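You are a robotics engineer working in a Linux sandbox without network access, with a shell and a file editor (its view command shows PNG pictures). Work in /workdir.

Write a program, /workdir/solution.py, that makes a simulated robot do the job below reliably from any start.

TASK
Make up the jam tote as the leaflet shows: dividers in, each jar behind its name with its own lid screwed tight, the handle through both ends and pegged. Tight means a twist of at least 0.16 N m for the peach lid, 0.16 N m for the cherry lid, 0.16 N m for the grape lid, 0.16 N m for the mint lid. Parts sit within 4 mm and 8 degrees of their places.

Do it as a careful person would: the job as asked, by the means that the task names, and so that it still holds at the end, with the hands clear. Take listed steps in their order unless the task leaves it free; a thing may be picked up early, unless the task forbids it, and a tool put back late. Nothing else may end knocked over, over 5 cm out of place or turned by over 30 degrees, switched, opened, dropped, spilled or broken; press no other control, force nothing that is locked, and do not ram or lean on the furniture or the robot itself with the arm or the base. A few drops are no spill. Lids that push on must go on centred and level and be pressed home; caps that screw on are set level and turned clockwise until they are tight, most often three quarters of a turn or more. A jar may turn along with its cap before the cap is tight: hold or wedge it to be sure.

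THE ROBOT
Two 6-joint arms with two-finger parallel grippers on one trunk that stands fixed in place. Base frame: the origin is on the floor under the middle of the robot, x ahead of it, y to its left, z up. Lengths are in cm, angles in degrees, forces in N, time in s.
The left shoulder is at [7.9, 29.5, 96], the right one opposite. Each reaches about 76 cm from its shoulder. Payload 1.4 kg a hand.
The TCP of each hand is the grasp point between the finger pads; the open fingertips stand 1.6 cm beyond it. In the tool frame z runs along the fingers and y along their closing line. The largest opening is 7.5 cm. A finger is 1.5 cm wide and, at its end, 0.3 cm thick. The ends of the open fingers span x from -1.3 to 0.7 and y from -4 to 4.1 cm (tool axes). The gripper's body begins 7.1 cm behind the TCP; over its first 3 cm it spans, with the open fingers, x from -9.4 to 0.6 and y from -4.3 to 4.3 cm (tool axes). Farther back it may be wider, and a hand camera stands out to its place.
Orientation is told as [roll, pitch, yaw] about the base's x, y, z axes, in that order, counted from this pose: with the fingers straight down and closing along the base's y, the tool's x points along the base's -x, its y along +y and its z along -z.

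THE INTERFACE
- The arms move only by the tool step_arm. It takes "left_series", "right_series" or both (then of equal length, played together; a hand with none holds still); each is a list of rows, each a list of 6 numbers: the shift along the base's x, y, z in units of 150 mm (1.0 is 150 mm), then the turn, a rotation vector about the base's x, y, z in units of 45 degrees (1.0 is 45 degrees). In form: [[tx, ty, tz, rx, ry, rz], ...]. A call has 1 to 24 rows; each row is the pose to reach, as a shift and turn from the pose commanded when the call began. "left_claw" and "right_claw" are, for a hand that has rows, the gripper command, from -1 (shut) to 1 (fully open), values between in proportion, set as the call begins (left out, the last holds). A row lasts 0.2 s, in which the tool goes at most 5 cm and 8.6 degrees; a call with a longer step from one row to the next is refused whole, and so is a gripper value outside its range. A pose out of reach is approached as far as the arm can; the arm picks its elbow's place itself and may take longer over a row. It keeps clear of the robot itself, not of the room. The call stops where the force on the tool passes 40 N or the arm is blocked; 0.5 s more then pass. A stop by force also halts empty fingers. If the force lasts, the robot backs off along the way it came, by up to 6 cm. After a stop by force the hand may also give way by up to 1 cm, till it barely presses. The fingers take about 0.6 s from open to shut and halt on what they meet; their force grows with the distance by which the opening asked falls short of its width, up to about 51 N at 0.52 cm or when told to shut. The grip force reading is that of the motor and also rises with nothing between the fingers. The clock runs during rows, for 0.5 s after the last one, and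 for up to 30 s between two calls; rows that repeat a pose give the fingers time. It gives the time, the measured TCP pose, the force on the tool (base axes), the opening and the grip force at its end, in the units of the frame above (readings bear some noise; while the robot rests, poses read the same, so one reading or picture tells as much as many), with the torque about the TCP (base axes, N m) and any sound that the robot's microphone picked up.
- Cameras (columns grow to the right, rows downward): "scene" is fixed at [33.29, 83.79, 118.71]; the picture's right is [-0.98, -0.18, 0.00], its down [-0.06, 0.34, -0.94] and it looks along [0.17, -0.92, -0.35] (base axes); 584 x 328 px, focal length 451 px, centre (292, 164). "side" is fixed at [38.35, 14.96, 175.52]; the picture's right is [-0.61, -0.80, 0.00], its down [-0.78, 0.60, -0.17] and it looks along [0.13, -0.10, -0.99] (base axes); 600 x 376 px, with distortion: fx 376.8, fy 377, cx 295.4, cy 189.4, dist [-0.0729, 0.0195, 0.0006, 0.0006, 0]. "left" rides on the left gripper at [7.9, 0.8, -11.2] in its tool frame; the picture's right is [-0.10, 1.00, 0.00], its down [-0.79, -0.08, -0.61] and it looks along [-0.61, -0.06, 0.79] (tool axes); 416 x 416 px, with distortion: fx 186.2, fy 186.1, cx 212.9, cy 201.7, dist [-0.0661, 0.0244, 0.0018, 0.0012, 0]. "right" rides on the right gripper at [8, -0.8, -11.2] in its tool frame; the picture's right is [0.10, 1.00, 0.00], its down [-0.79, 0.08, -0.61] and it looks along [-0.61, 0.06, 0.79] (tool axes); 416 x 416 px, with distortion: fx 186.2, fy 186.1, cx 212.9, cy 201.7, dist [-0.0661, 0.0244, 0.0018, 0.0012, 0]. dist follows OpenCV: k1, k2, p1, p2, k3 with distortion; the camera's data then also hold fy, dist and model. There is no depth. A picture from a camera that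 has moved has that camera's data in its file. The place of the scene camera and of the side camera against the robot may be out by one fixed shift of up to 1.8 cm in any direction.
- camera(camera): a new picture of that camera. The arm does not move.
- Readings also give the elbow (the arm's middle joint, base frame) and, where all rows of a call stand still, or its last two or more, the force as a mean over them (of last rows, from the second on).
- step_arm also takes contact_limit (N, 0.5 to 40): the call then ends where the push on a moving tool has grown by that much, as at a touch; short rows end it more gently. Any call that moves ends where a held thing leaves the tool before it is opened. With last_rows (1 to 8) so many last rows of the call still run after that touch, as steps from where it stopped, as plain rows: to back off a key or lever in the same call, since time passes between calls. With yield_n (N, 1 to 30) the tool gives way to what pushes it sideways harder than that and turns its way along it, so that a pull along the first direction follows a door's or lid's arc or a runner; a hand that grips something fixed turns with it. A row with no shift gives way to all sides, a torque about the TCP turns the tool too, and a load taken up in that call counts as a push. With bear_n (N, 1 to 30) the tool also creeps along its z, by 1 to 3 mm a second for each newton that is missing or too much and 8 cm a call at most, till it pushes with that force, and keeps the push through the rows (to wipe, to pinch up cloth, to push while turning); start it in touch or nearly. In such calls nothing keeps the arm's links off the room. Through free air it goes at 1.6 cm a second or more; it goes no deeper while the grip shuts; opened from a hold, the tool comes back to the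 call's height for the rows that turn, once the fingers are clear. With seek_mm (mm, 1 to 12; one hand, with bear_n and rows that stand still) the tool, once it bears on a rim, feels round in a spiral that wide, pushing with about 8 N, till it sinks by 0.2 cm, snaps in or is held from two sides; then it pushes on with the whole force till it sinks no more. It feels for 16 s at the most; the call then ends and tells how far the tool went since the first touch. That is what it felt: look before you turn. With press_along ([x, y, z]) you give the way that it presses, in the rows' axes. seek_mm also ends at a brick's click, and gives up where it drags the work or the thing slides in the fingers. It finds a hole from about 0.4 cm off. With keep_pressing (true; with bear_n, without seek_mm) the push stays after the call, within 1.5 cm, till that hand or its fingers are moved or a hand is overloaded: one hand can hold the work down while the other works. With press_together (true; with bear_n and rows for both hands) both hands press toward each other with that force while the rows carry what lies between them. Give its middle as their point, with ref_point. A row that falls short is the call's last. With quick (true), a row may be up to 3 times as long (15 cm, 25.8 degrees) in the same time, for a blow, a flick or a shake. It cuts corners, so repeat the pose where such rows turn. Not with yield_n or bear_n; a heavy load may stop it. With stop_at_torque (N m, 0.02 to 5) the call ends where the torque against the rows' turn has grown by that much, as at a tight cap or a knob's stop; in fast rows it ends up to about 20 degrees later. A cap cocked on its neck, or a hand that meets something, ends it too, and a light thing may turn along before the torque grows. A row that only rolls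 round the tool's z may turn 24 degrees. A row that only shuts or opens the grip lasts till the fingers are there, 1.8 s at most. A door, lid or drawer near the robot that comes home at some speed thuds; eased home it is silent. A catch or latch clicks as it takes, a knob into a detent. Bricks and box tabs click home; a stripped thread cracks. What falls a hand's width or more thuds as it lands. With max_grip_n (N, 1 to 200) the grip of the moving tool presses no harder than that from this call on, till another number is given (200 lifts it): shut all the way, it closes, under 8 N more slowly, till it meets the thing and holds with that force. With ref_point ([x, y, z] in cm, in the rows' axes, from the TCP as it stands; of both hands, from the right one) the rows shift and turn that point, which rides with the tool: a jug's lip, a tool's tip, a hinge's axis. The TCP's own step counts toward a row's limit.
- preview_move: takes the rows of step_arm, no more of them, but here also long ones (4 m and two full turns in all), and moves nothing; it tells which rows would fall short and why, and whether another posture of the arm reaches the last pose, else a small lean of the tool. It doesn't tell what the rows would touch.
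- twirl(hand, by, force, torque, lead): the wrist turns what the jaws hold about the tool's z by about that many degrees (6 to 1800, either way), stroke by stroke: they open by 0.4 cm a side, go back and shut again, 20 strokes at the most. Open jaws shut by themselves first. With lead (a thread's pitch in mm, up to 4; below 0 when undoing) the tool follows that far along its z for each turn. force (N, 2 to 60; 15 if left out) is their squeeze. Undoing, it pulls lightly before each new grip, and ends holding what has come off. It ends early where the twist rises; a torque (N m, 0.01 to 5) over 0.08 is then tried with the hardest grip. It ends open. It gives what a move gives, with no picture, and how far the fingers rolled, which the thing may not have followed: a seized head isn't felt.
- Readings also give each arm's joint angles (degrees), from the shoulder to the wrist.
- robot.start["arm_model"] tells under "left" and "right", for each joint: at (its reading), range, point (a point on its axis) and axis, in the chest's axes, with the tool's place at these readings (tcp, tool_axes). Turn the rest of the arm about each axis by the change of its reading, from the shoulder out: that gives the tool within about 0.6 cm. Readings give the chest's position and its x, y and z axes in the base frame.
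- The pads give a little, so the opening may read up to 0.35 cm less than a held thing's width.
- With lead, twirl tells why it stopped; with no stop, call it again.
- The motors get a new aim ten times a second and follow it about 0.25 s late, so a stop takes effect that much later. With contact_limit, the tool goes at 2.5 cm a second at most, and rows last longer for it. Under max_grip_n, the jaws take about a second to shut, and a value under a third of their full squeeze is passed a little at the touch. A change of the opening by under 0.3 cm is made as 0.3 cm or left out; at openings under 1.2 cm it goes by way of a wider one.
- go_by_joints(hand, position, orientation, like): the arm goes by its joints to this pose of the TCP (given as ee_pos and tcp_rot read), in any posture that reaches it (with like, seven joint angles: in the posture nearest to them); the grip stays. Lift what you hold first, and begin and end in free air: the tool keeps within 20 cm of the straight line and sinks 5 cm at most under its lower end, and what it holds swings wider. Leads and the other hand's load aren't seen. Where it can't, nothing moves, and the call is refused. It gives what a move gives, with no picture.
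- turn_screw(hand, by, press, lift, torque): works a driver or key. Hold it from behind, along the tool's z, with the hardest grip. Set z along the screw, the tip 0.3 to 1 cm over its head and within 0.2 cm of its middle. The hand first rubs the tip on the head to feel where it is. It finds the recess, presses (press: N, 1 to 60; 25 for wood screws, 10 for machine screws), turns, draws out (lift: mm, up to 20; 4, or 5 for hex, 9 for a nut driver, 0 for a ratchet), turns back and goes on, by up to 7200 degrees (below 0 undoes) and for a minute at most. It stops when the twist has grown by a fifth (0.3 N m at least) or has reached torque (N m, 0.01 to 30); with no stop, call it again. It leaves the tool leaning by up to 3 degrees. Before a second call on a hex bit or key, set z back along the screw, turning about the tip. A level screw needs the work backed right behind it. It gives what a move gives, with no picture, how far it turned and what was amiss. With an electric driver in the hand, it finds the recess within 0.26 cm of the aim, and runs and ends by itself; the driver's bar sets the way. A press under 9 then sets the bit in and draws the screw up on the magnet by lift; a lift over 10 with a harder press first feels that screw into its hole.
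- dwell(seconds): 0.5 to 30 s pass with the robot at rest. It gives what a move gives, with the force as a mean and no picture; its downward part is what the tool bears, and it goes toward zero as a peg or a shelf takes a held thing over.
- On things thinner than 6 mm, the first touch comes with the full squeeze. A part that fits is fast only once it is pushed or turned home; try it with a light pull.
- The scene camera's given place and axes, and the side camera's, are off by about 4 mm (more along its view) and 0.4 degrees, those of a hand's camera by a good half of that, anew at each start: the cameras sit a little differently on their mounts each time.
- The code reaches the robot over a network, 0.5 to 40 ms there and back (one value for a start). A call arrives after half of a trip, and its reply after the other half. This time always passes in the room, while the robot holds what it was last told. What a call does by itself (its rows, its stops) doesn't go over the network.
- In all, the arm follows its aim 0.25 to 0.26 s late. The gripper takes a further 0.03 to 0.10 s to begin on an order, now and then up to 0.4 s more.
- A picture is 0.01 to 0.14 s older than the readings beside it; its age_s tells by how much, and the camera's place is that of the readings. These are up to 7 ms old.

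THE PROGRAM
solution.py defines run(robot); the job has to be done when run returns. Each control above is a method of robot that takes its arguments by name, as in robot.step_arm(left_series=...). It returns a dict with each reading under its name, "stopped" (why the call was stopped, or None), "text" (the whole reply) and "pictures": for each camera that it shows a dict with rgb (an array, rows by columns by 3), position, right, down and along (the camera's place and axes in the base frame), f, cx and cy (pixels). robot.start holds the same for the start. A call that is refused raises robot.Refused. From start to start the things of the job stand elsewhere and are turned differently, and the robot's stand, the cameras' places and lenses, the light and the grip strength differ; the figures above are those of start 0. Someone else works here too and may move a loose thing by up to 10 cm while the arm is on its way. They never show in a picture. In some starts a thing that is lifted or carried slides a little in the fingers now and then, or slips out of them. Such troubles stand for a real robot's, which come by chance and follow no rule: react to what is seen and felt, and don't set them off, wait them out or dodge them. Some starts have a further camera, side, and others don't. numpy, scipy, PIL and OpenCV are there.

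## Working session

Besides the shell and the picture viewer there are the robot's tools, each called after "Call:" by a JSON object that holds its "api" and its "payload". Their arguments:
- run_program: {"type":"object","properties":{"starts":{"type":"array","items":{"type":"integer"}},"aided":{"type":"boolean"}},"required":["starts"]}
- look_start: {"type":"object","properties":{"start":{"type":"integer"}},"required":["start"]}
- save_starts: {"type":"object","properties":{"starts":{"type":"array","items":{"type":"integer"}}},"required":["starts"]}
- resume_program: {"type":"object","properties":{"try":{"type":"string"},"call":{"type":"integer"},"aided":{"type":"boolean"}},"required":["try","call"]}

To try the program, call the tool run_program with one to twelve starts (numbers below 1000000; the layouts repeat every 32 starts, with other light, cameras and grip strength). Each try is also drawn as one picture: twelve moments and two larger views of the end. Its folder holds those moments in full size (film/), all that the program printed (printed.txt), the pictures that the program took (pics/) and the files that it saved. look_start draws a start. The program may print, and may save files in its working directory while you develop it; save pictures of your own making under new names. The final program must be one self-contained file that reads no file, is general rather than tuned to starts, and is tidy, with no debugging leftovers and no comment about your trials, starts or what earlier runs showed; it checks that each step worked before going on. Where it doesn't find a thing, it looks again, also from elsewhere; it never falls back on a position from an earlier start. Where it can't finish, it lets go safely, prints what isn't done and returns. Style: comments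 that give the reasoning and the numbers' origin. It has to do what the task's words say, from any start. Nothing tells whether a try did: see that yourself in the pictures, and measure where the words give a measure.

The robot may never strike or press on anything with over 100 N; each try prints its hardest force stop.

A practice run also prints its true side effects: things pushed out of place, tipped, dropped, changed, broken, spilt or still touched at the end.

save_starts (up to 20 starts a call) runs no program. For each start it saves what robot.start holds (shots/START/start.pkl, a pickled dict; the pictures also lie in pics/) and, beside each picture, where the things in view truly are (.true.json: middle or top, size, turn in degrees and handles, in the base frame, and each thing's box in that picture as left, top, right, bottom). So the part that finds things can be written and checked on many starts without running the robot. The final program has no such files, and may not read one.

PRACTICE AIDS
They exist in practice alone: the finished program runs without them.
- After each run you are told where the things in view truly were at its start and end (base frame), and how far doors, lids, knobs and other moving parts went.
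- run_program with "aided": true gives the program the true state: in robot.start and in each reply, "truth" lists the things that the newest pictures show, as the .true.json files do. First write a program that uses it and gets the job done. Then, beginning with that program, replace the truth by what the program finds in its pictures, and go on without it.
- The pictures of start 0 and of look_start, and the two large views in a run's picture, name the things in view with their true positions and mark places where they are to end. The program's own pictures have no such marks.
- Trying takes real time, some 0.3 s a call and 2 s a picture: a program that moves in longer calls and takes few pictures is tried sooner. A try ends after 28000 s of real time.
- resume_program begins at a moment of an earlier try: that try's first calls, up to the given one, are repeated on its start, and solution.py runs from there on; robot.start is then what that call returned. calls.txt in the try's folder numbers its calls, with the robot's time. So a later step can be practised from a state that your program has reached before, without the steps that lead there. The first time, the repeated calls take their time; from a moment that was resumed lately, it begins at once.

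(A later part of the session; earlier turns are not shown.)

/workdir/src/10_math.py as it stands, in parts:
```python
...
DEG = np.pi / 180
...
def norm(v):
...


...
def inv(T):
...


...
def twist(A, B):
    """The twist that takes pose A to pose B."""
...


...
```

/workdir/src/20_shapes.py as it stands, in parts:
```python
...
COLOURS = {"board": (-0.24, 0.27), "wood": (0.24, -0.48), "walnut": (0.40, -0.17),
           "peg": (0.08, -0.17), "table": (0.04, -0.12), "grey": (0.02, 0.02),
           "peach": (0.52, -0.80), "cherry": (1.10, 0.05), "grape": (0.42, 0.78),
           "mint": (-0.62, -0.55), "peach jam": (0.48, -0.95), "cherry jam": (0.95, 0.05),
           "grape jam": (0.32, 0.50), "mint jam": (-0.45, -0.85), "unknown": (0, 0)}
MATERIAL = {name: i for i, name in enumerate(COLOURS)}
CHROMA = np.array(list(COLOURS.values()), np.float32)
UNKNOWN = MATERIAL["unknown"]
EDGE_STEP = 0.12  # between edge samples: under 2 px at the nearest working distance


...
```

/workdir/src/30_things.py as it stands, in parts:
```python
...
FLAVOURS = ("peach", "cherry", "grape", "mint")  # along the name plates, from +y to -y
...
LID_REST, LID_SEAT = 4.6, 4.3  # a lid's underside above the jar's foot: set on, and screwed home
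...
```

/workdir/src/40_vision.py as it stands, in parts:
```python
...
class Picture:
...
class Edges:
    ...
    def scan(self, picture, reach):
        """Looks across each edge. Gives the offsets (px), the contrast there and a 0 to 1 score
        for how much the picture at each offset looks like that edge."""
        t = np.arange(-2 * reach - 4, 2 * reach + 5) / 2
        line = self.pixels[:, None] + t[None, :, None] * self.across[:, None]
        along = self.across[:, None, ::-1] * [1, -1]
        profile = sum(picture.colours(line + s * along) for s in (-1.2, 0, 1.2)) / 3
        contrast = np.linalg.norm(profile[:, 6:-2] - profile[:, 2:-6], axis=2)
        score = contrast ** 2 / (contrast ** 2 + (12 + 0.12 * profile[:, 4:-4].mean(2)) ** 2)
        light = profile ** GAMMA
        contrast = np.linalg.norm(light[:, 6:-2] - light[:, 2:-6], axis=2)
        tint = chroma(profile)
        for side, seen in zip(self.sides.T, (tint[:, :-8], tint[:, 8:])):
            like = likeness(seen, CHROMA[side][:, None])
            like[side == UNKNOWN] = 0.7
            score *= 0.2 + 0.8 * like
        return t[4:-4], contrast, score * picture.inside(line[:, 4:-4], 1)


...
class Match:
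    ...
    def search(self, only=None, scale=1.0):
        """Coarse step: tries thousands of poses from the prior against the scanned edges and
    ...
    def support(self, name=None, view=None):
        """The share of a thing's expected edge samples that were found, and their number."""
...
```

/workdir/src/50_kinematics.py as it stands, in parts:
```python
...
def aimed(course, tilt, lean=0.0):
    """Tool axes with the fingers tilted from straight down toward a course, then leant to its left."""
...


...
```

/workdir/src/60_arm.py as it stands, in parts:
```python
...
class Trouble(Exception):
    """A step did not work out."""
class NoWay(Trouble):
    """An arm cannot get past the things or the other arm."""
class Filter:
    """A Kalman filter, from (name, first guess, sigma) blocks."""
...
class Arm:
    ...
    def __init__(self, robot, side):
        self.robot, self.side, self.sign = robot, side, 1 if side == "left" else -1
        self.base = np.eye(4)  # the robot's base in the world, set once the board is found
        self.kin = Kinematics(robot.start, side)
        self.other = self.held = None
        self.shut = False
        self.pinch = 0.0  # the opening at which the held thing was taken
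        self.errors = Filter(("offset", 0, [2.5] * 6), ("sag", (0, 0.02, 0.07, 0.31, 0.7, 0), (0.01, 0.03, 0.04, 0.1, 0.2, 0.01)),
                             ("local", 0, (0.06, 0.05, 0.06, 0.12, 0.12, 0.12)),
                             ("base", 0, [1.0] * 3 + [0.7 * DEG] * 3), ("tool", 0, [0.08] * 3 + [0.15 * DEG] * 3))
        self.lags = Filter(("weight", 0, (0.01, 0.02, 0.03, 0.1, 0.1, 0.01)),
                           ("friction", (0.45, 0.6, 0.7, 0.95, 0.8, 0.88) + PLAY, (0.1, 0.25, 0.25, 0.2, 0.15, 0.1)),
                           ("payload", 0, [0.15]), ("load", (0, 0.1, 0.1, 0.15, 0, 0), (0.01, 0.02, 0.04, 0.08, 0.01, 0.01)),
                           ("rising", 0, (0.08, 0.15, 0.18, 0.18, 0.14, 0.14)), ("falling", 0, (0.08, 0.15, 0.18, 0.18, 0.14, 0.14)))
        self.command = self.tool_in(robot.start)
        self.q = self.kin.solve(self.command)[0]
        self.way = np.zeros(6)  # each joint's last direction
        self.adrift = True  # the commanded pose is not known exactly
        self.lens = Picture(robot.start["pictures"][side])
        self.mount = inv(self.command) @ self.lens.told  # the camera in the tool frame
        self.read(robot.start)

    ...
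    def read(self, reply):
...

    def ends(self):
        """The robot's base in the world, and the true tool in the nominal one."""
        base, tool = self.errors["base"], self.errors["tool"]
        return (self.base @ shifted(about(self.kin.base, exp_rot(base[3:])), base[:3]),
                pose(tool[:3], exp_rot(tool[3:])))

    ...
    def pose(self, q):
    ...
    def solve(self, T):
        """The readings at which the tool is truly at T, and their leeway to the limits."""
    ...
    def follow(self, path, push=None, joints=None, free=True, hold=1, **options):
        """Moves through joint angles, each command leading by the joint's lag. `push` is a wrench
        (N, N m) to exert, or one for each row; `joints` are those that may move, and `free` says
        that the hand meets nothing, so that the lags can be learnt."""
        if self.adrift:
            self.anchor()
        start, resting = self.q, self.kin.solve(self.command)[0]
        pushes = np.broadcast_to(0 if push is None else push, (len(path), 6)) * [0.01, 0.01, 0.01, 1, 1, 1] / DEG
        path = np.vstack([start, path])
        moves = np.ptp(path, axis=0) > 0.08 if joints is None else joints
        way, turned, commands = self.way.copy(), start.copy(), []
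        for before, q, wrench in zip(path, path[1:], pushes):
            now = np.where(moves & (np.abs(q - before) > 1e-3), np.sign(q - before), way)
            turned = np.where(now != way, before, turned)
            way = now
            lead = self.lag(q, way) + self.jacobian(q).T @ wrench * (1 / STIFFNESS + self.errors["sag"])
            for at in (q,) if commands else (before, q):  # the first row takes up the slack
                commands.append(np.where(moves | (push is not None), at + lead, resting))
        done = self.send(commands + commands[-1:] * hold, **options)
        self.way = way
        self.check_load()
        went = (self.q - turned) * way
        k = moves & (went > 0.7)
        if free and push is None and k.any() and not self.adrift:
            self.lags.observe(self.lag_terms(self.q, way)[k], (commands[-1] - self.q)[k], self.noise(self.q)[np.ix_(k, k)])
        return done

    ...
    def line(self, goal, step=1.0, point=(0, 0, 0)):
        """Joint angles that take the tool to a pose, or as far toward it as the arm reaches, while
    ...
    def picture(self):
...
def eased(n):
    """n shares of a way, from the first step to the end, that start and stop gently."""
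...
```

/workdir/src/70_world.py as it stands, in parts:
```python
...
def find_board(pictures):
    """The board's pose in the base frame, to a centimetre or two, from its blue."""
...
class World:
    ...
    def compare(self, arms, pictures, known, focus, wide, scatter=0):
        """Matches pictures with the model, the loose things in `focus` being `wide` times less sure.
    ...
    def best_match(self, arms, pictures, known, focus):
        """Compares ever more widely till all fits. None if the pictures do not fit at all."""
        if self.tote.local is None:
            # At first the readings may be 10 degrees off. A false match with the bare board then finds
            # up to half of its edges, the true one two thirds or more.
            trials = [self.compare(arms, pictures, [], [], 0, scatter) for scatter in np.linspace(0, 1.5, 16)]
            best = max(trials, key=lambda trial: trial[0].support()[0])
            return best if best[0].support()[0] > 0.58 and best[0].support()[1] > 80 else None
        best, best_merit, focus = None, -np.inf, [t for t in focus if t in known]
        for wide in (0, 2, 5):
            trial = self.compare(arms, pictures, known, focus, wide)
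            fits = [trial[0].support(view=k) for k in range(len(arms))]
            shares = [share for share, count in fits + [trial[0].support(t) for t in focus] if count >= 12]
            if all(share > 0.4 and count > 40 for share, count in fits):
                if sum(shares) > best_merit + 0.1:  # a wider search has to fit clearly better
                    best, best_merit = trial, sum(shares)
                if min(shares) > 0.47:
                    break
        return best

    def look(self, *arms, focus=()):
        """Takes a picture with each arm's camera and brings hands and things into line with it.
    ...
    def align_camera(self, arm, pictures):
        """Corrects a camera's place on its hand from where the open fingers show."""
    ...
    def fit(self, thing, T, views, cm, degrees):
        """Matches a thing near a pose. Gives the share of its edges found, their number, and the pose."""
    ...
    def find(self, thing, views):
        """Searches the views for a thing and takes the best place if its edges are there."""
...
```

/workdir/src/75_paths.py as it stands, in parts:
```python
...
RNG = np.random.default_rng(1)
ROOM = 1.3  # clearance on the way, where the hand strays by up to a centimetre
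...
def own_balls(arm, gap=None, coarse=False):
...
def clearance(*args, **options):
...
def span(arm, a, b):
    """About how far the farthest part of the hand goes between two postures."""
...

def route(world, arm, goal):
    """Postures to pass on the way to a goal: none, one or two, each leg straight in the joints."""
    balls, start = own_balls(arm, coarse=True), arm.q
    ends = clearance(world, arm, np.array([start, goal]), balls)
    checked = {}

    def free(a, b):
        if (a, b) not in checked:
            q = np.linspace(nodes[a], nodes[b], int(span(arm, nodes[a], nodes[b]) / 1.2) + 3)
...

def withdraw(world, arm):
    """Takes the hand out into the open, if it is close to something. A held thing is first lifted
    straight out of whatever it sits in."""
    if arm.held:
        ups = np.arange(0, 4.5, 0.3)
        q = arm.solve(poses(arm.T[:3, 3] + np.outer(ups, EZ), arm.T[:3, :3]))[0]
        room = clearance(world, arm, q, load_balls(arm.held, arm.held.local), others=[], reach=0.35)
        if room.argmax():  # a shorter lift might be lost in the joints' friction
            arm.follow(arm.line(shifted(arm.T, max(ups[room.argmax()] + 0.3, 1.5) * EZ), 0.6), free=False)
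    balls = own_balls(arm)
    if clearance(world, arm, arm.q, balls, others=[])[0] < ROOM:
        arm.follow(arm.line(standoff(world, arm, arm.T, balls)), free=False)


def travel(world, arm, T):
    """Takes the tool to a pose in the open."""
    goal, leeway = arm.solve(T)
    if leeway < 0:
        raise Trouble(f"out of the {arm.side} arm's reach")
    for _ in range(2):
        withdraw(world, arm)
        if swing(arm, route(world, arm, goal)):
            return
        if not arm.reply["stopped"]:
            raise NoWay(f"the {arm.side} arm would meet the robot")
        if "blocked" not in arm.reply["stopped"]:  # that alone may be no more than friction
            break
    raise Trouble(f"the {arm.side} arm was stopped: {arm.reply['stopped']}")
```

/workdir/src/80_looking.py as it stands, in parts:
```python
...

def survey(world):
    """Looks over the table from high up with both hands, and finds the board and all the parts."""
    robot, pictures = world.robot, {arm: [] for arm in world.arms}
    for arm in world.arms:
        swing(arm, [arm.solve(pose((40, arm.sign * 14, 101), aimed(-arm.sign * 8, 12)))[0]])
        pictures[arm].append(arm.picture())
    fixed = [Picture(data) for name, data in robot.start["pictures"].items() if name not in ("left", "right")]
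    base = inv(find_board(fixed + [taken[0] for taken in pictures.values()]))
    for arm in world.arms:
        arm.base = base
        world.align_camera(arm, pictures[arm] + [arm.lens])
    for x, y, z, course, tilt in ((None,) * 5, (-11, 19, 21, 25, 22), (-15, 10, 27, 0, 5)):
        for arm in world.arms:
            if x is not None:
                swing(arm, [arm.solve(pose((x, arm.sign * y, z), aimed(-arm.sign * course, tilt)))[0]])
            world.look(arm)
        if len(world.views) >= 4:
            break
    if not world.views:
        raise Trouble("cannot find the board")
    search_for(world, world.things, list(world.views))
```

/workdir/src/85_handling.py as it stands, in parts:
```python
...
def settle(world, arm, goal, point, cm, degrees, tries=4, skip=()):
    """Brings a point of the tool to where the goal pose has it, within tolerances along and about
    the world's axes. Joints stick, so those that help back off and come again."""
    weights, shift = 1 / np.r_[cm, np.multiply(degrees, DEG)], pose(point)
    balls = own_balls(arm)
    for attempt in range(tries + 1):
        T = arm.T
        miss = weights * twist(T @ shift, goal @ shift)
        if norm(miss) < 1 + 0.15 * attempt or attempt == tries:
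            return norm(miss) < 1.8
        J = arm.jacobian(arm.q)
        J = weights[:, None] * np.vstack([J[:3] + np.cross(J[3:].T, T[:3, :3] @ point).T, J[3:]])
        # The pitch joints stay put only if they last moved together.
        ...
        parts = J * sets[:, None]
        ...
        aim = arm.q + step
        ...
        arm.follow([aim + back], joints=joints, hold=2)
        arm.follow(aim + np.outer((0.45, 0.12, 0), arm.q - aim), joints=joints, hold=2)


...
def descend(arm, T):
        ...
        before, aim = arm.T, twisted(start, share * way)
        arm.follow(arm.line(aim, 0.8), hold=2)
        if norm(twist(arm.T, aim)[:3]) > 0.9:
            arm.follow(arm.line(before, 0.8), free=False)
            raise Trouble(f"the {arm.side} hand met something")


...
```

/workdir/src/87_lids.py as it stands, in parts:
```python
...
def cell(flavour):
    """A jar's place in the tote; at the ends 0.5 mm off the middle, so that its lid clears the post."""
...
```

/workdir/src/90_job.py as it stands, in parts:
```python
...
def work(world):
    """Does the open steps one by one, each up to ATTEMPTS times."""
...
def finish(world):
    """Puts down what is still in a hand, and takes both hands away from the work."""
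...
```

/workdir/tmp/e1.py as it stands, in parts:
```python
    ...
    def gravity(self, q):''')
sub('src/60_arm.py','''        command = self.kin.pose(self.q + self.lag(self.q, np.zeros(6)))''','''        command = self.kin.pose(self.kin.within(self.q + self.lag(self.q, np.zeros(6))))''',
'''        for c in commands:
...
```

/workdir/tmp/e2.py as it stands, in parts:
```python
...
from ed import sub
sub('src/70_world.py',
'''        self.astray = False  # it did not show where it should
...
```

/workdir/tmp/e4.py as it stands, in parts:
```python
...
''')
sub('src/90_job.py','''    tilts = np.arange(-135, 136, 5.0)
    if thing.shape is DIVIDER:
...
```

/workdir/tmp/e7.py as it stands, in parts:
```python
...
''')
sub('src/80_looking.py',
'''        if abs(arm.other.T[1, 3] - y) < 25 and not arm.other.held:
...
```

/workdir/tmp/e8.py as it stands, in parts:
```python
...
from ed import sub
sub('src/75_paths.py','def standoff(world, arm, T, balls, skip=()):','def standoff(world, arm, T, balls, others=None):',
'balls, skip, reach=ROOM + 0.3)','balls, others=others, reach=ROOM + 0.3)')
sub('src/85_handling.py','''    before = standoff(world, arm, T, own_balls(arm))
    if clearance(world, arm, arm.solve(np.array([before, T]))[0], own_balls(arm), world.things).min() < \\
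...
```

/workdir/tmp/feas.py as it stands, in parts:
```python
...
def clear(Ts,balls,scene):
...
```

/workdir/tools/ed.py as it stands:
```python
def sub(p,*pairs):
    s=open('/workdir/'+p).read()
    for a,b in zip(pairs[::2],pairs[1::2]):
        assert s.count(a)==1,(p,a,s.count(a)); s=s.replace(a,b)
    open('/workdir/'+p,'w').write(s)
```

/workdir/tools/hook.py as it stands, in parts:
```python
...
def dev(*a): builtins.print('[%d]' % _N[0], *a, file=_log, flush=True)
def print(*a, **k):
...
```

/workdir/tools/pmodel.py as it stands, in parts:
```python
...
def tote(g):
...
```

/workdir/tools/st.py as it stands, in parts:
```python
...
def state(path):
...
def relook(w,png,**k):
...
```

View /workdir/tmp/a.png

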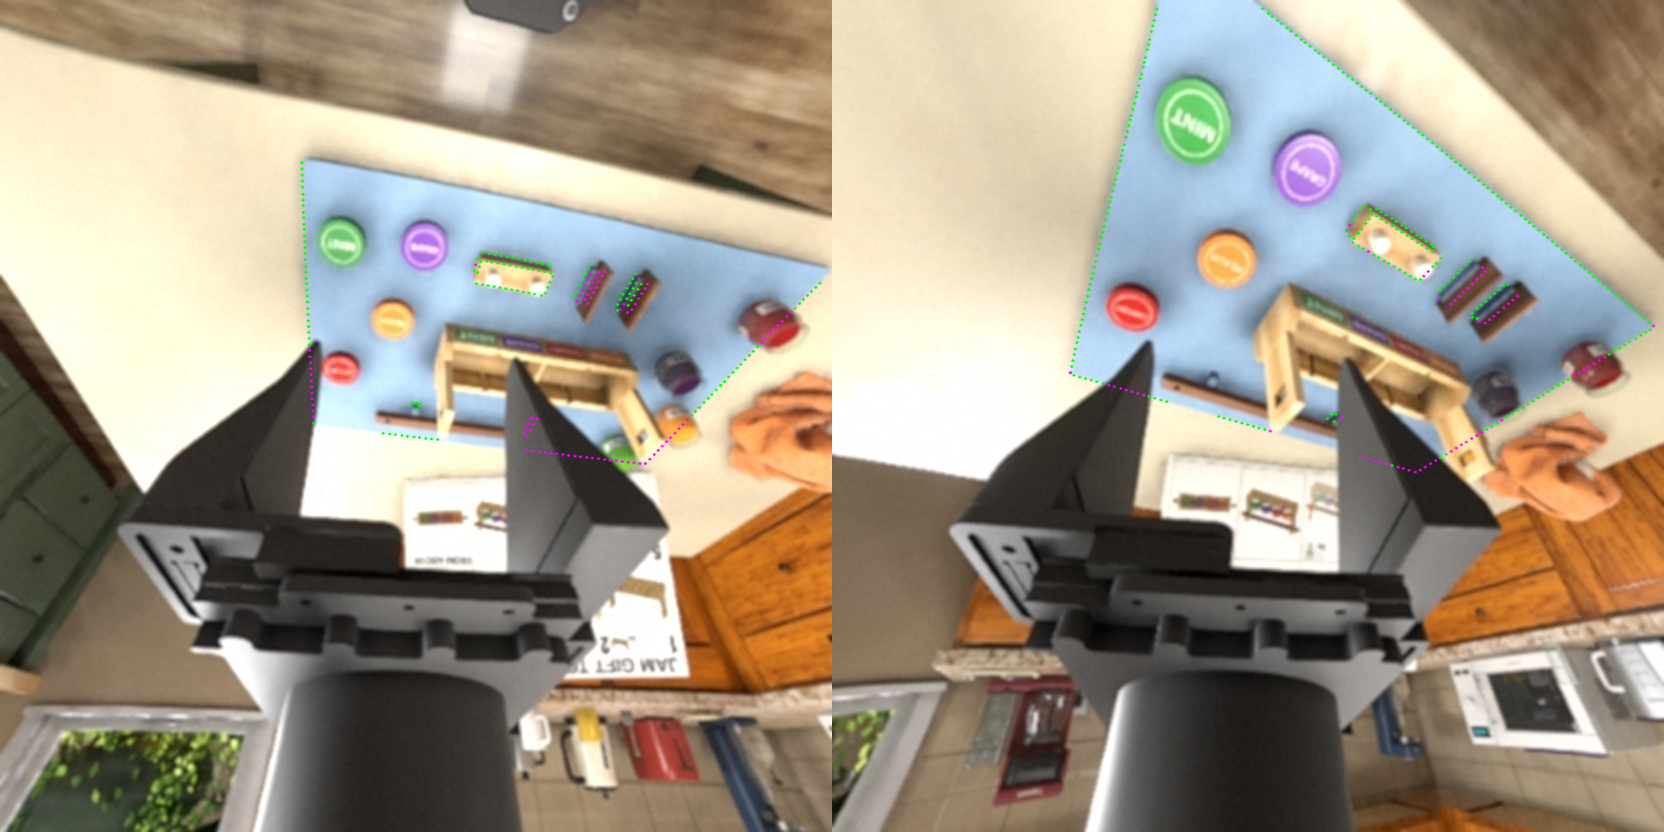

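```bash
cd /workdir && python3 - <<'E'
import sys; sys.path.insert(0,'tools')
from ed import sub
sub('src/70_world.py',
'''        if self.tote.local is None:
            # At first the readings may be 10 degrees off. A false match with the bare board then finds
            # up to half of its edges, the true one two thirds or more.
            trials = [self.compare(arms, pictures, [], [], 0, scatter) for scatter in np.linspace(0, 1.5, 16)]
            best = max(trials, key=lambda trial: trial[0].support()[0])
            return best if best[0].support()[0] > 0.58 and best[0].support()[1] > 80 else None
''','''        if not known:  # at first the readings may be so far off that a single match goes astray
            trials = [self.compare(arms, pictures, [], [], 0, scatter) for scatter in np.linspace(0, 1.8, 24)]
            best = max(trials, key=lambda trial: trial[0].support()[0])
            return best if best[0].support()[0] > 0.52 and best[0].support()[1] > 80 else None
''')
sub('src/60_arm.py',
'''        self.errors = Filter(("offset", 0, [2.5] * 6), ("sag", (0, 0.02, 0.07, 0.31, 0.7, 0), (0.01, 0.03, 0.04, 0.1, 0.2, 0.01)),
                             ("local", 0, (0.06, 0.05, 0.06, 0.12, 0.12, 0.12)),
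                             ("base", 0, [1.0] * 3 + [0.7 * DEG] * 3), ("tool", 0, [0.08] * 3 + [0.15 * DEG] * 3))
''','''        self.forget()
''',
'''    def ends(self):
''','''    def forget(self):
        self.errors = Filter(("offset", 0, [2.8] * 6),
                             ("sag", (0, 0.02, 0.07, 0.31, 0.7, 0), (0.01, 0.03, 0.04, 0.1, 0.2, 0.01)),
                             ("local", 0, (0.06, 0.05, 0.06, 0.12, 0.12, 0.12)),
                             ("base", 0, [1.0] * 3 + [0.7 * DEG] * 3),
                             ("tool", 0, [0.08] * 3 + [0.15 * DEG] * 3))

    def ends(self):
''',
'''        k = moves & (went > 0.7)
''','''        k = moves & (went > 0.2) & ((path[-1] - turned) * way > 0.7)  # shorter moves end within the friction
''')
s=open('src/80_looking.py').read(); i=s.index('def survey')
open('src/80_looking.py','w').write(s[:i]+'''def lock_on(world, arm):
    """Calibrates an arm on the board, high above the things, till two views in a row agree. Gives them."""
    world.views = []
    for x, y, z, course, tilt in ((-11, 19, 21, 25, 22), (-15, 14, 27, 0, 5), (-9, 21, 25, 30, 15),
                                  (-13, 16, 23, 12, 12), (-16, 20, 26, 20, 20)):
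        if not world.look(arm):
            arm.forget()
            world.views = []
        if len(world.views) == 2:
            return world.views
        swing(world, arm, [arm.solve(pose((x, arm.sign * y, z), aimed(-arm.sign * course, tilt)))[0]])
    raise Trouble(f"the {arm.side} camera does not find the board")


def survey(world):
    """Looks over the table from high up with both hands, and finds the board and what shows of the parts."""
    pictures = {}
    for arm in world.arms:
        swing(world, arm, [arm.solve(arm.base @ pose((40, arm.sign * 14, 101), aimed(-arm.sign * 8, 12)))[0]])
        pictures[arm] = arm.picture()
    fixed = [Picture(data) for name, data in world.robot.start["pictures"].items() if name not in ("left", "right")]
    base = inv(find_board(fixed + list(pictures.values())))
    for arm in world.arms:
        arm.base = base
        world.align_camera(arm, [pictures[arm], arm.lens])
    world.views = [view for arm in world.arms for view in lock_on(world, arm)]
    for thing in world.things:
        world.find(thing, world.views)
''')
sub('src/90_job.py','''    try:
        survey(world)
    except Trouble as trouble:
        print(f"Trouble (looking round): {trouble}")
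    if world.views:
        work(world)
        finish(world)
''','''    try:
        survey(world)
    except Trouble as trouble:
        print(f"Trouble (looking round): {trouble}")
    else:
        work(world)
        finish(world)
''')
sub('src/85_handling.py','''        arm.follow(arm.line(aim, 0.8), hold=2)
        if norm(twist(arm.T, aim)[:3]) > 0.9:
            arm.follow(arm.line(before, 0.8), free=False)
''','''        for _ in range(2):  # a stretched arm may miss by as much in free air, but hardly twice
            arm.follow(arm.line(aim, 0.8), hold=2)
            if norm(twist(arm.T, aim)[:3]) < 0.9:
                break
        else:
            arm.follow(arm.line(before, 0.8), free=False)
''',
'''    balls = own_balls(arm)
    for attempt in range(tries + 1):
''','''    balls, short = own_balls(arm), np.zeros((2, 6))  # by how much each joint falls short, from either side
    for attempt in range(tries + 1):
''',
'''        arm.follow(aim + np.outer((0.45, 0.12, 0), arm.q - aim), joints=joints, hold=2)
''','''        side = (arm.q > aim).astype(int), np.arange(6)
        arm.follow(aim + short[side] + np.outer((0.45, 0.12, 0), arm.q - aim), joints=joints, hold=2)
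        short[side] = np.clip(short[side] + 0.35 * (aim - arm.q) * joints, -0.5, 0.5)
''')
s=open('src/75_paths.py').read(); i=s.index('def route'); j=s.index('def withdraw')
open('src/75_paths.py','w').write(s[:i]+'''def route(world, arm, goal, room):
    """Postures to pass on the way to a goal, with some room all round: none, one or two, and then the
    goal. Each leg is straight in the joints. None if there is no way."""
    balls, start = own_balls(arm, coarse=True), arm.q
    ends = clearance(world, arm, np.array([start, goal]), balls)
    nodes, checked = [start, goal], {}

    def free(a, b):
        if (a, b) not in checked:
            q = np.linspace(nodes[a], nodes[b], int(span(arm, nodes[a], nodes[b]) / 1.2) + 3)
            # Next to a tight start or goal the full room cannot be asked for.
            need = np.minimum.reduce([np.full(len(q), room)] + [
                there - 0.15 + 0.1 * np.abs(q - end).max(1) for there, end in zip(ends, (start, goal))])
            checked[a, b] = (clearance(world, arm, q, balls, reach=room + 0.1) > need - 1e-6).all()
        return checked[a, b]

    if free(0, 1):
        return [goal]
    for low, high, scatter in ((2, 9, 1), (4, 15, 1.5), (10, 18, 0.5), (8, 26, 3), (16, 26, 1)):  # ever higher
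        shares = RNG.choice([0, 0, 0.25, 0.5, 0.75, 1, 1], 70)[:, None]
        T = arm.pose(start + shares * (goal - start) + RNG.normal(size=(70, 6)) * 4 * max(scatter - 1, 0))
        T[:, :3, 3] += RNG.normal(size=(70, 3)) * 1.5 * scatter + np.outer(RNG.uniform(low, high, 70), (-0.3, 0, 1))
        q, leeway = arm.solve(T)
        nodes[2:] = q[(leeway > 3) & (clearance(world, arm, q, balls, reach=room + 0.4) > room + 0.3)]
        checked.clear()
        places = np.hstack([arm.pose(np.array(nodes))[:, :3, 3], 0.2 * np.array(nodes)])
        d = cdist(places, places)
        cost = d[0][:, None] + d + d[1][None] + 3 * (d > 0)
        for a, b in zip(*np.unravel_index(np.argsort(cost, None), cost.shape)):
            if min(a, b) > 1 and free(0, a) and free(b, 1) and (a == b or free(a, b)):
                return [nodes[i] for i in dict.fromkeys((a, b, 1))]
            if len(checked) > 160:
                break
    return None


def swing(world, arm, postures):
    """Moves straight in the joints from posture to posture, halting at each. The wrist trails the other
    joints, so the pace drops from 2.8 to 1 cm a row where there is little room. False if it was stopped."""
    path, last = [], arm.q
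    for q in postures:
        length = span(arm, last, q)
        u = np.linspace(0, 1, int(length) + 3)
        room = clearance(world, arm, last + np.outer(u, q - last), own_balls(arm, coarse=True), reach=4)
        rows = np.r_[0, np.cumsum(length * u[1] / np.clip(0.7 * room[1:], 1, 2.8))]
        shares = np.interp(rows[-1] * eased(int(rows[-1]) + 2), rows, u)
        path += list(last + np.outer(np.r_[shares, 1], q - last))
        last = q
    return arm.follow(path)


'''+s[j:])
sub('src/75_paths.py','''        if swing(arm, route(world, arm, goal)):
            return
''','''        postures = route(world, arm, goal, ROOM + 1) or route(world, arm, goal, ROOM)
        if not postures:
            raise NoWay(f"no free way for the {arm.side} arm")
        if swing(world, arm, postures):
            return
''')
E
grep -n "swing(" src/*.py | grep -v "def \|turner\|self" ; grep -h "PRINT Trouble" runs/039_start*/dev.txt runs/034_start*/dev.txt | sed 's/^\[[0-9]*\] PRINT //' | sort | uniq -c | sort -rn | head -40; grep -n "does not show" runs/039_start*/dev.txt | grep PRINT | cut -c1-150 | head -20
```

```text
src/75_paths.py:161:        if swing(world, arm, postures):
src/80_looking.py:121:        swing(world, arm, [arm.solve(pose((x, arm.sign * y, z), aimed(-arm.sign * course, tilt)))[0]])
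src/80_looking.py:129:        swing(world, arm, [arm.solve(arm.base @ pose((40, arm.sign * 14, 101), aimed(-arm.sign * 8, 12)))[0]])
     47 Trouble (screw the mint lid tight): the mint lid does not turn
      7 Trouble (put the mint jar behind its name): the fingers do not get round the mint jar
      7 Trouble (put the grape jar behind its name): the fingers do not get round the grape jar
      6 Trouble (peg the handle's left end): the fingers do not get round the peg
      5 Trouble (set the mint lid on): no free way for the left arm
      5 Trouble (put the left divider in): the right arm was stopped: None
      5 Trouble (peg the handle's right end): the fingers do not get round the peg
      5 Trouble (peg the handle's left end): cannot find the peg
      4 Trouble (put the peach jar behind its name): the move with the peach jar went wrong: stopped in row 5 (right hand): the arm was blocked; the commanded pose is now the measured one
      3 Trouble (set the mint lid on): no place for the left camera
      3 Trouble (screw the grape lid tight): the grape lid does not show on its jar
      3 Trouble (put the peach jar behind its name): the move with the peach jar went wrong: stopped in row 4 (right hand): the arm was blocked; the commanded pose is now the measured one
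      2 Trouble (set the cherry lid on): the right hand met something
      2 Trouble (screw the mint lid tight): cannot find the peg
      2 Trouble (put the peach jar behind its name): the fingers do not get round the peach jar
      2 Trouble (put the left divider in): cannot find the tote
      1 Trouble (screw the peach lid tight): the peach lid does not turn
      1 Trouble (screw the peach lid tight): no free way for the left arm
      1 Trouble (screw the mint lid tight): the fingers do not get round the mint lid
      1 Trouble (screw the grape lid tight): the fingers met something by the grape lid
      1 Trouble (put the right divider in): the fingers met something by the divider
      1 Trouble (put the right divider in): the divider does not go in
      1 Trouble (put the peach jar behind its name): the right hand met something
      1 Trouble (put the peach jar behind its name): the left hand met something
      1 Trouble (put the left divider in): the right arm was stopped: stopped in row 4 (right hand): the held thing left the tool; the commanded pose is now the measured one
      1 Trouble (put the left divider in): the right arm was stopped: stopped in row 15 (right hand): the arm was blocked; the commanded pose is now the measured one
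      1 Trouble (put the left divider in): the right arm was stopped: stopped in row 12 (right hand): the arm was blocked (hand on something outside); the commanded pose is now the measured one
      1 Trouble (put the left divider in): the right arm was stopped: stopped in row 11 (right hand): the arm was blocked (hand on something outside); the commanded pose is now the measured one
      1 Trouble (put the left divider in): the fingers missed the divider
      1 Trouble (put the left divider in): the fingers do not get round the divider
      1 Trouble (put the left divider in): the divider does not go in
      1 Trouble (put the handle through both ends): the left arm would meet the robot
      1 Trouble (put the grape jar behind its name): the grape jar slipped out
      1 Trouble (put the grape jar behind its name): the grape jar does not show in its place
      1 Trouble (put the cherry jar behind its name): the cherry jar was moved
      1 Trouble (peg the handle's right end): the peg was moved
      1 Trouble (peg the handle's right end): the peg had to be moved first
      1 Trouble (peg the handle's left end): the peg had to be moved first
      1 Trouble (peg the handle's left end): the peg does not show in its place
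      1 Trouble (clearing the right hand): the right arm was stopped: None
runs/039_start113/dev.txt:359:[638] PRINT Trouble (screw the grape lid tight): the grape lid does not show on its jar
runs/039_start113/dev.txt:389:[690] PRINT Trouble (screw the grape lid tight): the grape lid does not show on its jar
```

```bash
cd /workdir && sed -n 350,359p runs/039_start113/dev.txt | cut -c1-260; sed -n 383,389p runs/039_start113/dev.txt | cut -c1-260; ls runs/039_start113/look06[2-9]*.jpg | tail -22 | xargs -n1 basename | tr '\n' ' '; python3 - <<'E'
import cv2,numpy as np
a=cv2.imread('/workdir/runs/039_start113/look0638.jpg'); b=cv2.imread('/workdir/runs/039_start113/look0690.jpg')
cv2.imwrite('/workdir/tmp/a.png',np.vstack([a,b]))
E
```

```text
[620] TEXT ["right hand out of reach, approached as far as the arm can: row 1 (row 1: the arm can't take that pose from this posture; short by 0.0 cm and 4.0 degrees)"]
[624] look True 2.3s l 0.80/883 [ 0.06  0.09 -0.04] r 0.79/1283 [-0.04  0.02 -0.09] | grape jar 0.00/0 [ 0.02 -0.06  0.01  0.05  0.05 -0.02] | grape lid 0.36/86 [ 0.09 -0.09  0.15  2.27  2.92 -0.04]
[624] STATE set-the-grape-lid-on
[626] travel calls 2 0.0s right at [-0.16 -3.25 13.2 ] course 90 tilt 30 q [ 15. -33.  28.  84. -30. -73.] err [ 0.06  0.03 -0.04]
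[627] look True 0.3s r 0.78/1026 [-0.11 -0.02  0.02] | tote 0.81/337 [ 0.05  0.08 -0.03  0.25  0.08  0.02]
[629] travel calls 2 0.1s left at [-5.75  7.01 13.63] course -51 tilt 48 q [-34. -56.  79.  18.  13.  15.] err [ 0.15  0.13 -0.03]
[631] look True 2.3s l 0.81/1158 [-0.03  0.    0.04] r 0.79/1026 [ 0.01 -0.02 -0.02] | grape jar 0.00/0 [-0.02 -0.   -0.02 -0.1   0.05  0.03] | grape lid 0.41/86 [-0.02  0.01  0.01 -0.1   0.09  0.03]
[636] look True 2.7s l 0.82/1131 [-0.    0.01  0.02] r 0.80/963 [-0.02  0.   -0.01] | grape jar 0.00/0 [ 0.04  0.01 -0.01 -0.05  0.02 -0.09] | grape lid 0.30/45 [ 0.05  0.02 -0.02 -0.06  0.06 -0.09]
[638] look True 2.7s l 0.83/1116 [ 0.02 -0.02  0.03] r 0.81/977 [-0.03  0.03 -0.04] | grape jar 0.00/0 [ 0.01 -0.05 -0.01 -0.04  0.   -0.01] | grape lid 0.30/44 [ 0.01 -0.05 -0.05 -0.02  0.02 -0.01]
[638] PRINT Trouble (screw the grape lid tight): the grape lid does not show on its jar
[676] settle calls 0 0.0s (True, array([ 0.1 ,  0.12, -0.02, -0.01, -0.03, -0.21]))
[682] look True 2.6s l 0.82/1009 [-0.04 -0.01  0.  ] r 0.87/976 [-0.    0.03  0.02] | grape jar 0.00/0 [ 0.01 -0.03 -0.   -0.04 -0.02 -0.02] | grape lid 0.41/52 [ 0.01 -0.13 -0.01 -0.07 -0.04 -0.02]
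[682] stroke total 191 + 0 z 4.60 [-0.17 -0.49] (0.40766912733426286, 52) REL 101.0 133.0 [55.6, -12.0, 78.0] 80.4 0 [([55.9, -9.1, 81.1], -90.0)]
[682] settle calls 0 0.0s (True, array([ 0.01, -0.1 ,  0.01,  0.15,  0.06, -0.16]))
[688] look True 2.7s l 0.81/1010 [-0.01 -0.   -0.01] r 0.86/986 [-0.03  0.02  0.02] | grape jar 0.00/0 [ 0.04 -0.05 -0.   -0.01 -0.01  0.01] | grape lid 0.26/53 [ 0.16 -0.2  -0.01 -0.02 -0.02  0.01]
[690] look True 2.2s l 0.81/1011 [ 0.   -0.01 -0.  ] r 0.87/978 [ 0.02 -0.02  0.  ] | grape jar 0.00/0 [ 0.    0.   -0.   -0.01  0.   -0.01] | grape lid 0.28/54 [ 0.01 -0.01 -0.01 -0.02 -0.   -0.01]
[690] PRINT Trouble (screw the grape lid tight): the grape lid does not show on its jar
look0624.jpg look0627.jpg look0631.jpg look0636.jpg look0638.jpg look0641.jpg look0644.jpg look0646.jpg look0649.jpg look0654.jpg look0662.jpg look0668.jpg look0676.jpg look0682.jpg look0688.jpg look0690.jpg look0693.jpg look0696.jpg look0698.jpg 
```

View /workdir/tmp/a.png

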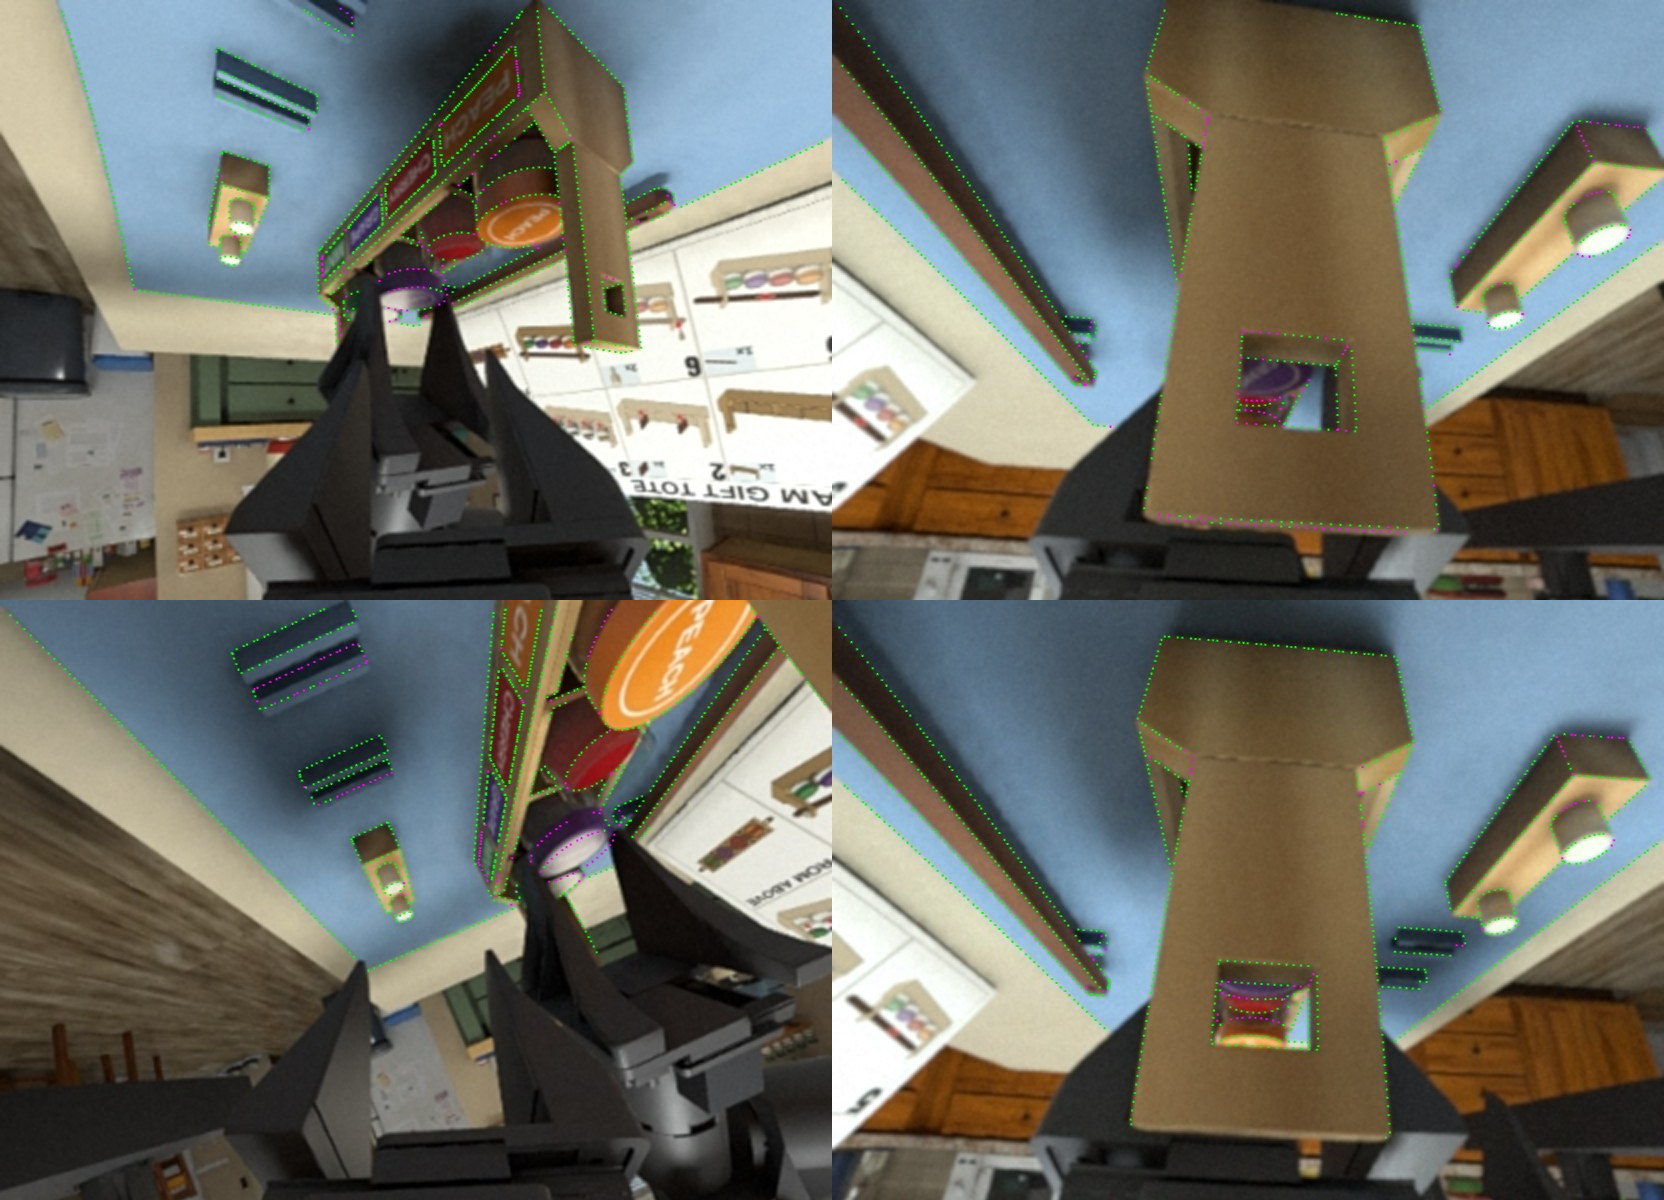

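```bash
cd /workdir && python3 - <<'E'
import sys; sys.path.insert(0,'tools')
from ed import sub
sub('src/40_vision.py','''            like[side == UNKNOWN] = 0.7
''','''            like[side == UNKNOWN] = 0.7
            like = np.maximum(like, GLOSSY[side][:, None] * 0.6 * np.exp(-(seen * seen).sum(2) / 0.04))
''')
sub('src/20_shapes.py','''UNKNOWN = MATERIAL["unknown"]
''','''UNKNOWN = MATERIAL["unknown"]
GLOSSY = np.array([name.startswith(("peach", "cherry", "grape", "mint")) for name in COLOURS])  # may show no colour
''')
E
cat > tmp/t13.py <<'E'
exec(open('/workdir/tools/st.py').read())
import collections,copy
G=GLOSSY.copy(); res=collections.defaultdict(list)
def pics_near(s,n,lo,hi):
    pics=sorted(glob.glob(f'runs/039_start{s}/pics/*.png'),key=lambda p:int(os.path.basename(p).split('_')[0]))
    return [p for p in pics if n+lo<=int(os.path.basename(p).split('_')[0])<=n+hi]
for s in (112,113,114,115,117,118,119,120,121,122,123):
    for tag,kind in (('put-the-grape-jar','jar'),('set-the-grape-lid','lid'),('put-the-right-div','nojar'),('put-the-cherry-jar','nolid')):
        f=glob.glob(f'runs/039_start{s}/state_*{tag}*')
        if not f: continue
        n=int(f[0].split('state_')[1][:4]); w=state(f[0])
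        for png in pics_near(s,n,-3,1)[-2:]:
            GLOSSY[:]=G
            if not relook(w,png): continue
            for fl in (FLAVOURS if kind[0]=='n' else ['grape']):
                t=(w.jars if 'jar' in kind else w.lids)[fl]
                T={'nojar':w.tote.T@cell(fl),'nolid':w.jars[fl].T@pose((0,0,LID_REST))}.get(kind,t.T)
                o=[]
                for g in (0,1):
                    GLOSSY[:]=G*g; o+=list(w.fit(t,T,w.views[-1:],0.15,1)[:2])
                if o[1]>15: res[kind,fl].append(o)
for k,v in sorted(res.items()):
    v=np.array(v); print(k,len(v),'old',np.percentile(v[:,0],[0,10,50,90,100]),'new',np.percentile(v[:,2],[0,10,50,90,100]))
E
OMP_NUM_THREADS=1 timeout 560 python3 tmp/t13.py
```

```text
('jar', 'grape') 10 old [0.04 0.05 0.08 0.15 0.24] new [0.04 0.05 0.09 0.21 0.24]
('lid', 'grape') 5 old [0.05 0.07 0.09 0.11 0.12] new [0.16 0.18 0.25 0.27 0.29]
('nojar', 'cherry') 11 old [0.03 0.04 0.06 0.11 0.11] new [0.04 0.05 0.08 0.13 0.21]
('nojar', 'grape') 11 old [0.05 0.05 0.07 0.09 0.1 ] new [0.04 0.05 0.08 0.11 0.13]
('nojar', 'mint') 11 old [0.06 0.06 0.07 0.11 0.14] new [0.05 0.06 0.1  0.12 0.16]
('nojar', 'peach') 11 old [0.11 0.13 0.17 0.21 0.25] new [0.11 0.12 0.18 0.26 0.26]
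('nolid', 'cherry') 6 old [0.02 0.03 0.05 0.1  0.12] new [0.04 0.05 0.12 0.2  0.23]
('nolid', 'grape') 7 old [0.05 0.05 0.11 0.15 0.16] new [0.15 0.15 0.19 0.28 0.3 ]
('nolid', 'mint') 7 old [0.05 0.08 0.18 0.2  0.21] new [0.1  0.14 0.23 0.24 0.25]
('nolid', 'peach') 5 old [0.34 0.34 0.37 0.39 0.4 ] new [0.17 0.25 0.41 0.48 0.52]
```

```bash
cd /workdir && cat >> tools/st.py <<'E'
def pics_upto(d,n,count):
    """the last pictures taken up to call n of the hook's counter"""
    cams=[int(l.split()[0]) for l in open(d+'/calls.txt') if l.split()[-1]=='camera']
    pics=[p for p in sorted(glob.glob(d+'/pics/*.png'),key=lambda p:int(os.path.basename(p).split('_')[0])) if not os.path.basename(p).startswith('000')]
    assert len(cams)==len(pics),(len(cams),len(pics))
    return [p for c,p in zip(cams,pics) if c<=n][-count:]
E
sed -i 's/for png in pics_near(s,n,-3,1)\[-2:\]:/for png in pics_upto(f"runs\/039_start{s}",n,2):/' tmp/t13.py; tail -2 runs/039_start113/calls.txt; tail -1 runs/039_start113/dev.txt; OMP_NUM_THREADS=1 timeout 560 python3 tmp/t13.py
```

```text
1055 1855.1 s step_arm
1056 1859.2 s step_arm
[1056] STATE end
('jar', 'grape') 22 old [0.3  0.33 0.46 0.54 0.56] new [0.37 0.42 0.57 0.68 0.72]
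('lid', 'grape') 6 old [0.47 0.47 0.61 0.72 0.77] new [0.54 0.58 0.66 0.75 0.81]
('nojar', 'cherry') 22 old [0.04 0.06 0.09 0.14 0.16] new [0.05 0.06 0.1  0.19 0.25]
('nojar', 'grape') 22 old [0.04 0.04 0.08 0.15 0.17] new [0.05 0.05 0.09 0.17 0.23]
('nojar', 'mint') 19 old [0.03 0.04 0.07 0.1  0.15] new [0.03 0.05 0.08 0.14 0.15]
('nojar', 'peach') 19 old [0.11 0.13 0.2  0.27 0.33] new [0.1  0.12 0.21 0.3  0.35]
('nolid', 'cherry') 22 old [0.07 0.11 0.21 0.25 0.31] new [0.08 0.12 0.2  0.37 0.5 ]
('nolid', 'grape') 22 old [0.03 0.04 0.08 0.2  0.21] new [0.02 0.07 0.16 0.33 0.46]
('nolid', 'mint') 18 old [0.01 0.04 0.08 0.25 0.28] new [0.05 0.06 0.11 0.33 0.36]
('nolid', 'peach') 22 old [0.07 0.1  0.31 0.42 0.47] new [0.07 0.13 0.32 0.46 0.49]
```

```bash
cd /workdir && cat > tmp/t14.py <<'E'
import re,glob,collections
for s in range(112,124):
    d=f'runs/039_start{s}'; T={int(l.split()[0]):float(l.split()[1]) for l in open(d+'/calls.txt')}
    L=open(d+'/dev.txt').read().split('\n'); stops={int(l[1:l.index(']')]):l for l in L if 'STOPPED' in l}
    mv={int(l[1:l.index(']')]):l for l in open(d+'/moves.txt')}
    fl=None; out=collections.defaultdict(list); prev=None
    for l in L:
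        if ' turner ' in l: fl=' '.join(l.split()[2:7]); prev=None
        m=re.match(r'\[(\d+)\] stroke total (\d+) \+ (\d+).*REL (\S+)',l)
        if m:
            n=int(m[1]); cur=(int(m[2]),int(m[3]))
            if prev and cur[0]==prev[0] and cur[0]>300:
                k=[c for c in range(n-9,n) if c in mv and abs(float(re.search(r'asked \[(.*?)\]',mv[c])[1].split()[5]))>4]
                if k: k=k[0]; out[fl].append('%.1fs%s'%(T[k]-T[k-1],' B'+re.search(r'row (\d+)',stops[k])[1] if k in stops else ''))
            prev=cur
    for f,v in out.items(): print(s,f,v[:9])
E
python3 tmp/t14.py; grep -h STOPPED runs/039_start1{12,14,15}/dev.txt | sed 's/^\[[0-9]*\]//' | sort | uniq -c
```

```text
112 peach right 45 75.0 47.5 ['2.8s', '2.6s', '2.6s']
112 mint left 60 -50.0 -67.5 ['2.1s', '1.7s', '1.9s', '1.6s B6', '1.8s B7', '1.6s B6', '1.7s', '1.7s', '1.7s']
112 mint left 60 -50.0 -70.0 ['1.8s', '1.7s', '1.7s', '1.8s', '1.6s B6', '1.8s', '1.8s', '1.7s', '1.8s']
113 peach right 45 75.0 50.0 ['2.6s', '2.6s', '2.6s']
113 mint right 45 -50.0 -65.0 ['2.1s', '2.1s', '2.2s', '2.2s']
113 grape right 25 87.5 30.0 ['2.5s', '2.5s', '2.6s']
113 cherry right 40 70.0 25.0 ['2.6s', '2.5s', '2.5s']
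114 peach right 50 70.0 50.0 ['2.3s', '2.5s', '2.4s']
114 mint left 45 -47.5 -72.5 ['2.5s', '1.9s', '1.9s', '1.6s B6', '2.0s', '1.9s', '1.9s', '1.9s', '1.9s']
114 mint left 55 -47.5 -70.0 ['1.8s', '1.9s', '1.9s', '2.0s', '1.8s', '2.0s', '1.8s', '1.9s B7', '2.0s']
114 mint left 50 -47.5 -70.0 ['2.0s', '1.8s B7', '2.0s', '2.0s', '1.9s', '2.0s', '1.9s', '1.7s B6', '1.7s B6']
114 mint left 55 -47.5 -67.5 ['1.8s', '1.7s', '1.9s B7', '1.7s B6', '1.8s', '1.7s', '1.7s', '1.8s', '1.6s B6']
115 peach right 45 75.0 50.0 ['2.5s', '2.5s', '2.6s']
115 mint left 55 -50.0 -70.0 ['2.3s', '1.8s', '1.8s', '1.8s B7', '1.6s B6', '1.8s', '1.8s', '1.7s', '1.7s']
117 peach right 55 67.5 50.0 ['2.3s', '2.4s', '2.4s', '2.3s']
117 mint left 45 -47.5 -72.5 ['2.5s', '1.7s', '1.7s', '1.7s', '1.7s', '1.9s', '1.7s', '1.9s', '1.7s']
117 mint left 55 -47.5 -70.0 ['1.7s', '1.7s', '1.7s', '1.7s', '1.8s', '1.8s', '1.8s', '1.7s', '1.7s']
117 mint left 55 -47.5 -67.5 ['1.7s', '1.7s', '1.7s', '1.7s', '1.7s', '1.8s B7', '1.7s', '1.7s', '1.7s']
118 peach right 50 67.5 50.0 ['2.4s', '2.4s', '2.3s', '2.3s']
118 mint left 45 -47.5 -75.0 ['2.7s', '2.0s', '2.1s', '1.7s', '1.7s', '2.0s', '1.7s', '1.9s', '2.5s']
118 grape left 50 -30.0 -75.0 ['3.7s', '2.5s', '2.6s']
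118 cherry left 30 -37.5 -82.5 ['2.5s', '2.5s', '2.5s']
119 peach right 45 75.0 47.5 ['2.7s', '2.5s', '2.6s']
119 mint left 55 -50.0 -70.0 ['2.3s', '1.7s', '1.7s', '1.7s', '1.7s', '1.7s', '1.7s', '1.7s', '1.8s']
120 peach right 45 75.0 50.0 ['2.7s', '2.5s', '2.6s']
120 mint left 60 -47.5 -67.5 ['2.3s', '1.7s', '1.7s', '1.7s', '1.7s B6', '1.6s B6', '1.7s', '1.7s', '1.8s']
120 mint left 60 -50.0 -67.5 ['1.7s', '1.8s', '1.7s', '1.8s', '1.7s', '1.7s', '1.8s', '1.7s', '1.6s B6']
121 peach right 50 75.0 50.0 ['2.7s', '2.5s', '2.6s']
121 mint left 55 -47.5 -70.0 ['2.5s', '1.7s', '1.7s', '1.7s', '1.8s', '1.9s', '1.8s', '1.8s', '1.7s']
122 peach right 50 67.5 47.5 ['2.3s', '2.3s', '2.4s']
122 mint left 45 -50.0 -75.0 ['2.6s', '2.6s', '2.6s']
122 grape left 45 -25.0 -75.0 ['4.0s', '2.5s', '2.5s']
122 cherry left 30 -37.5 -87.5 ['4.0s', '2.6s', '2.5s']
123 peach right 45 75.0 47.5 ['2.8s', '2.5s', '2.5s']
123 mint left 60 -50.0 -67.5 ['2.1s', '1.7s', '1.7s', '1.7s', '1.8s', '1.7s', '1.7s', '1.7s', '1.7s']
123 mint left 55 -47.5 -67.5 ['1.7s', '1.7s', '1.7s', '1.7s', '1.8s', '1.8s B7', '1.7s', '1.8s B7', '1.7s']
      1  STOPPED stopped in row 5 (right hand): the arm was blocked; the commanded pose is now the measured one
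     89  STOPPED stopped in row 6 (left hand): the arm was blocked; the commanded pose is now the measured one
      1  STOPPED stopped in row 6 (right hand): the arm was blocked; the commanded pose is now the measured one
    686  STOPPED stopped in row 7 (left hand): the arm was blocked; the commanded pose is now the measured one
      6  STOPPED stopped in row 8 (left hand): the arm was blocked; the commanded pose is now the measured one
```

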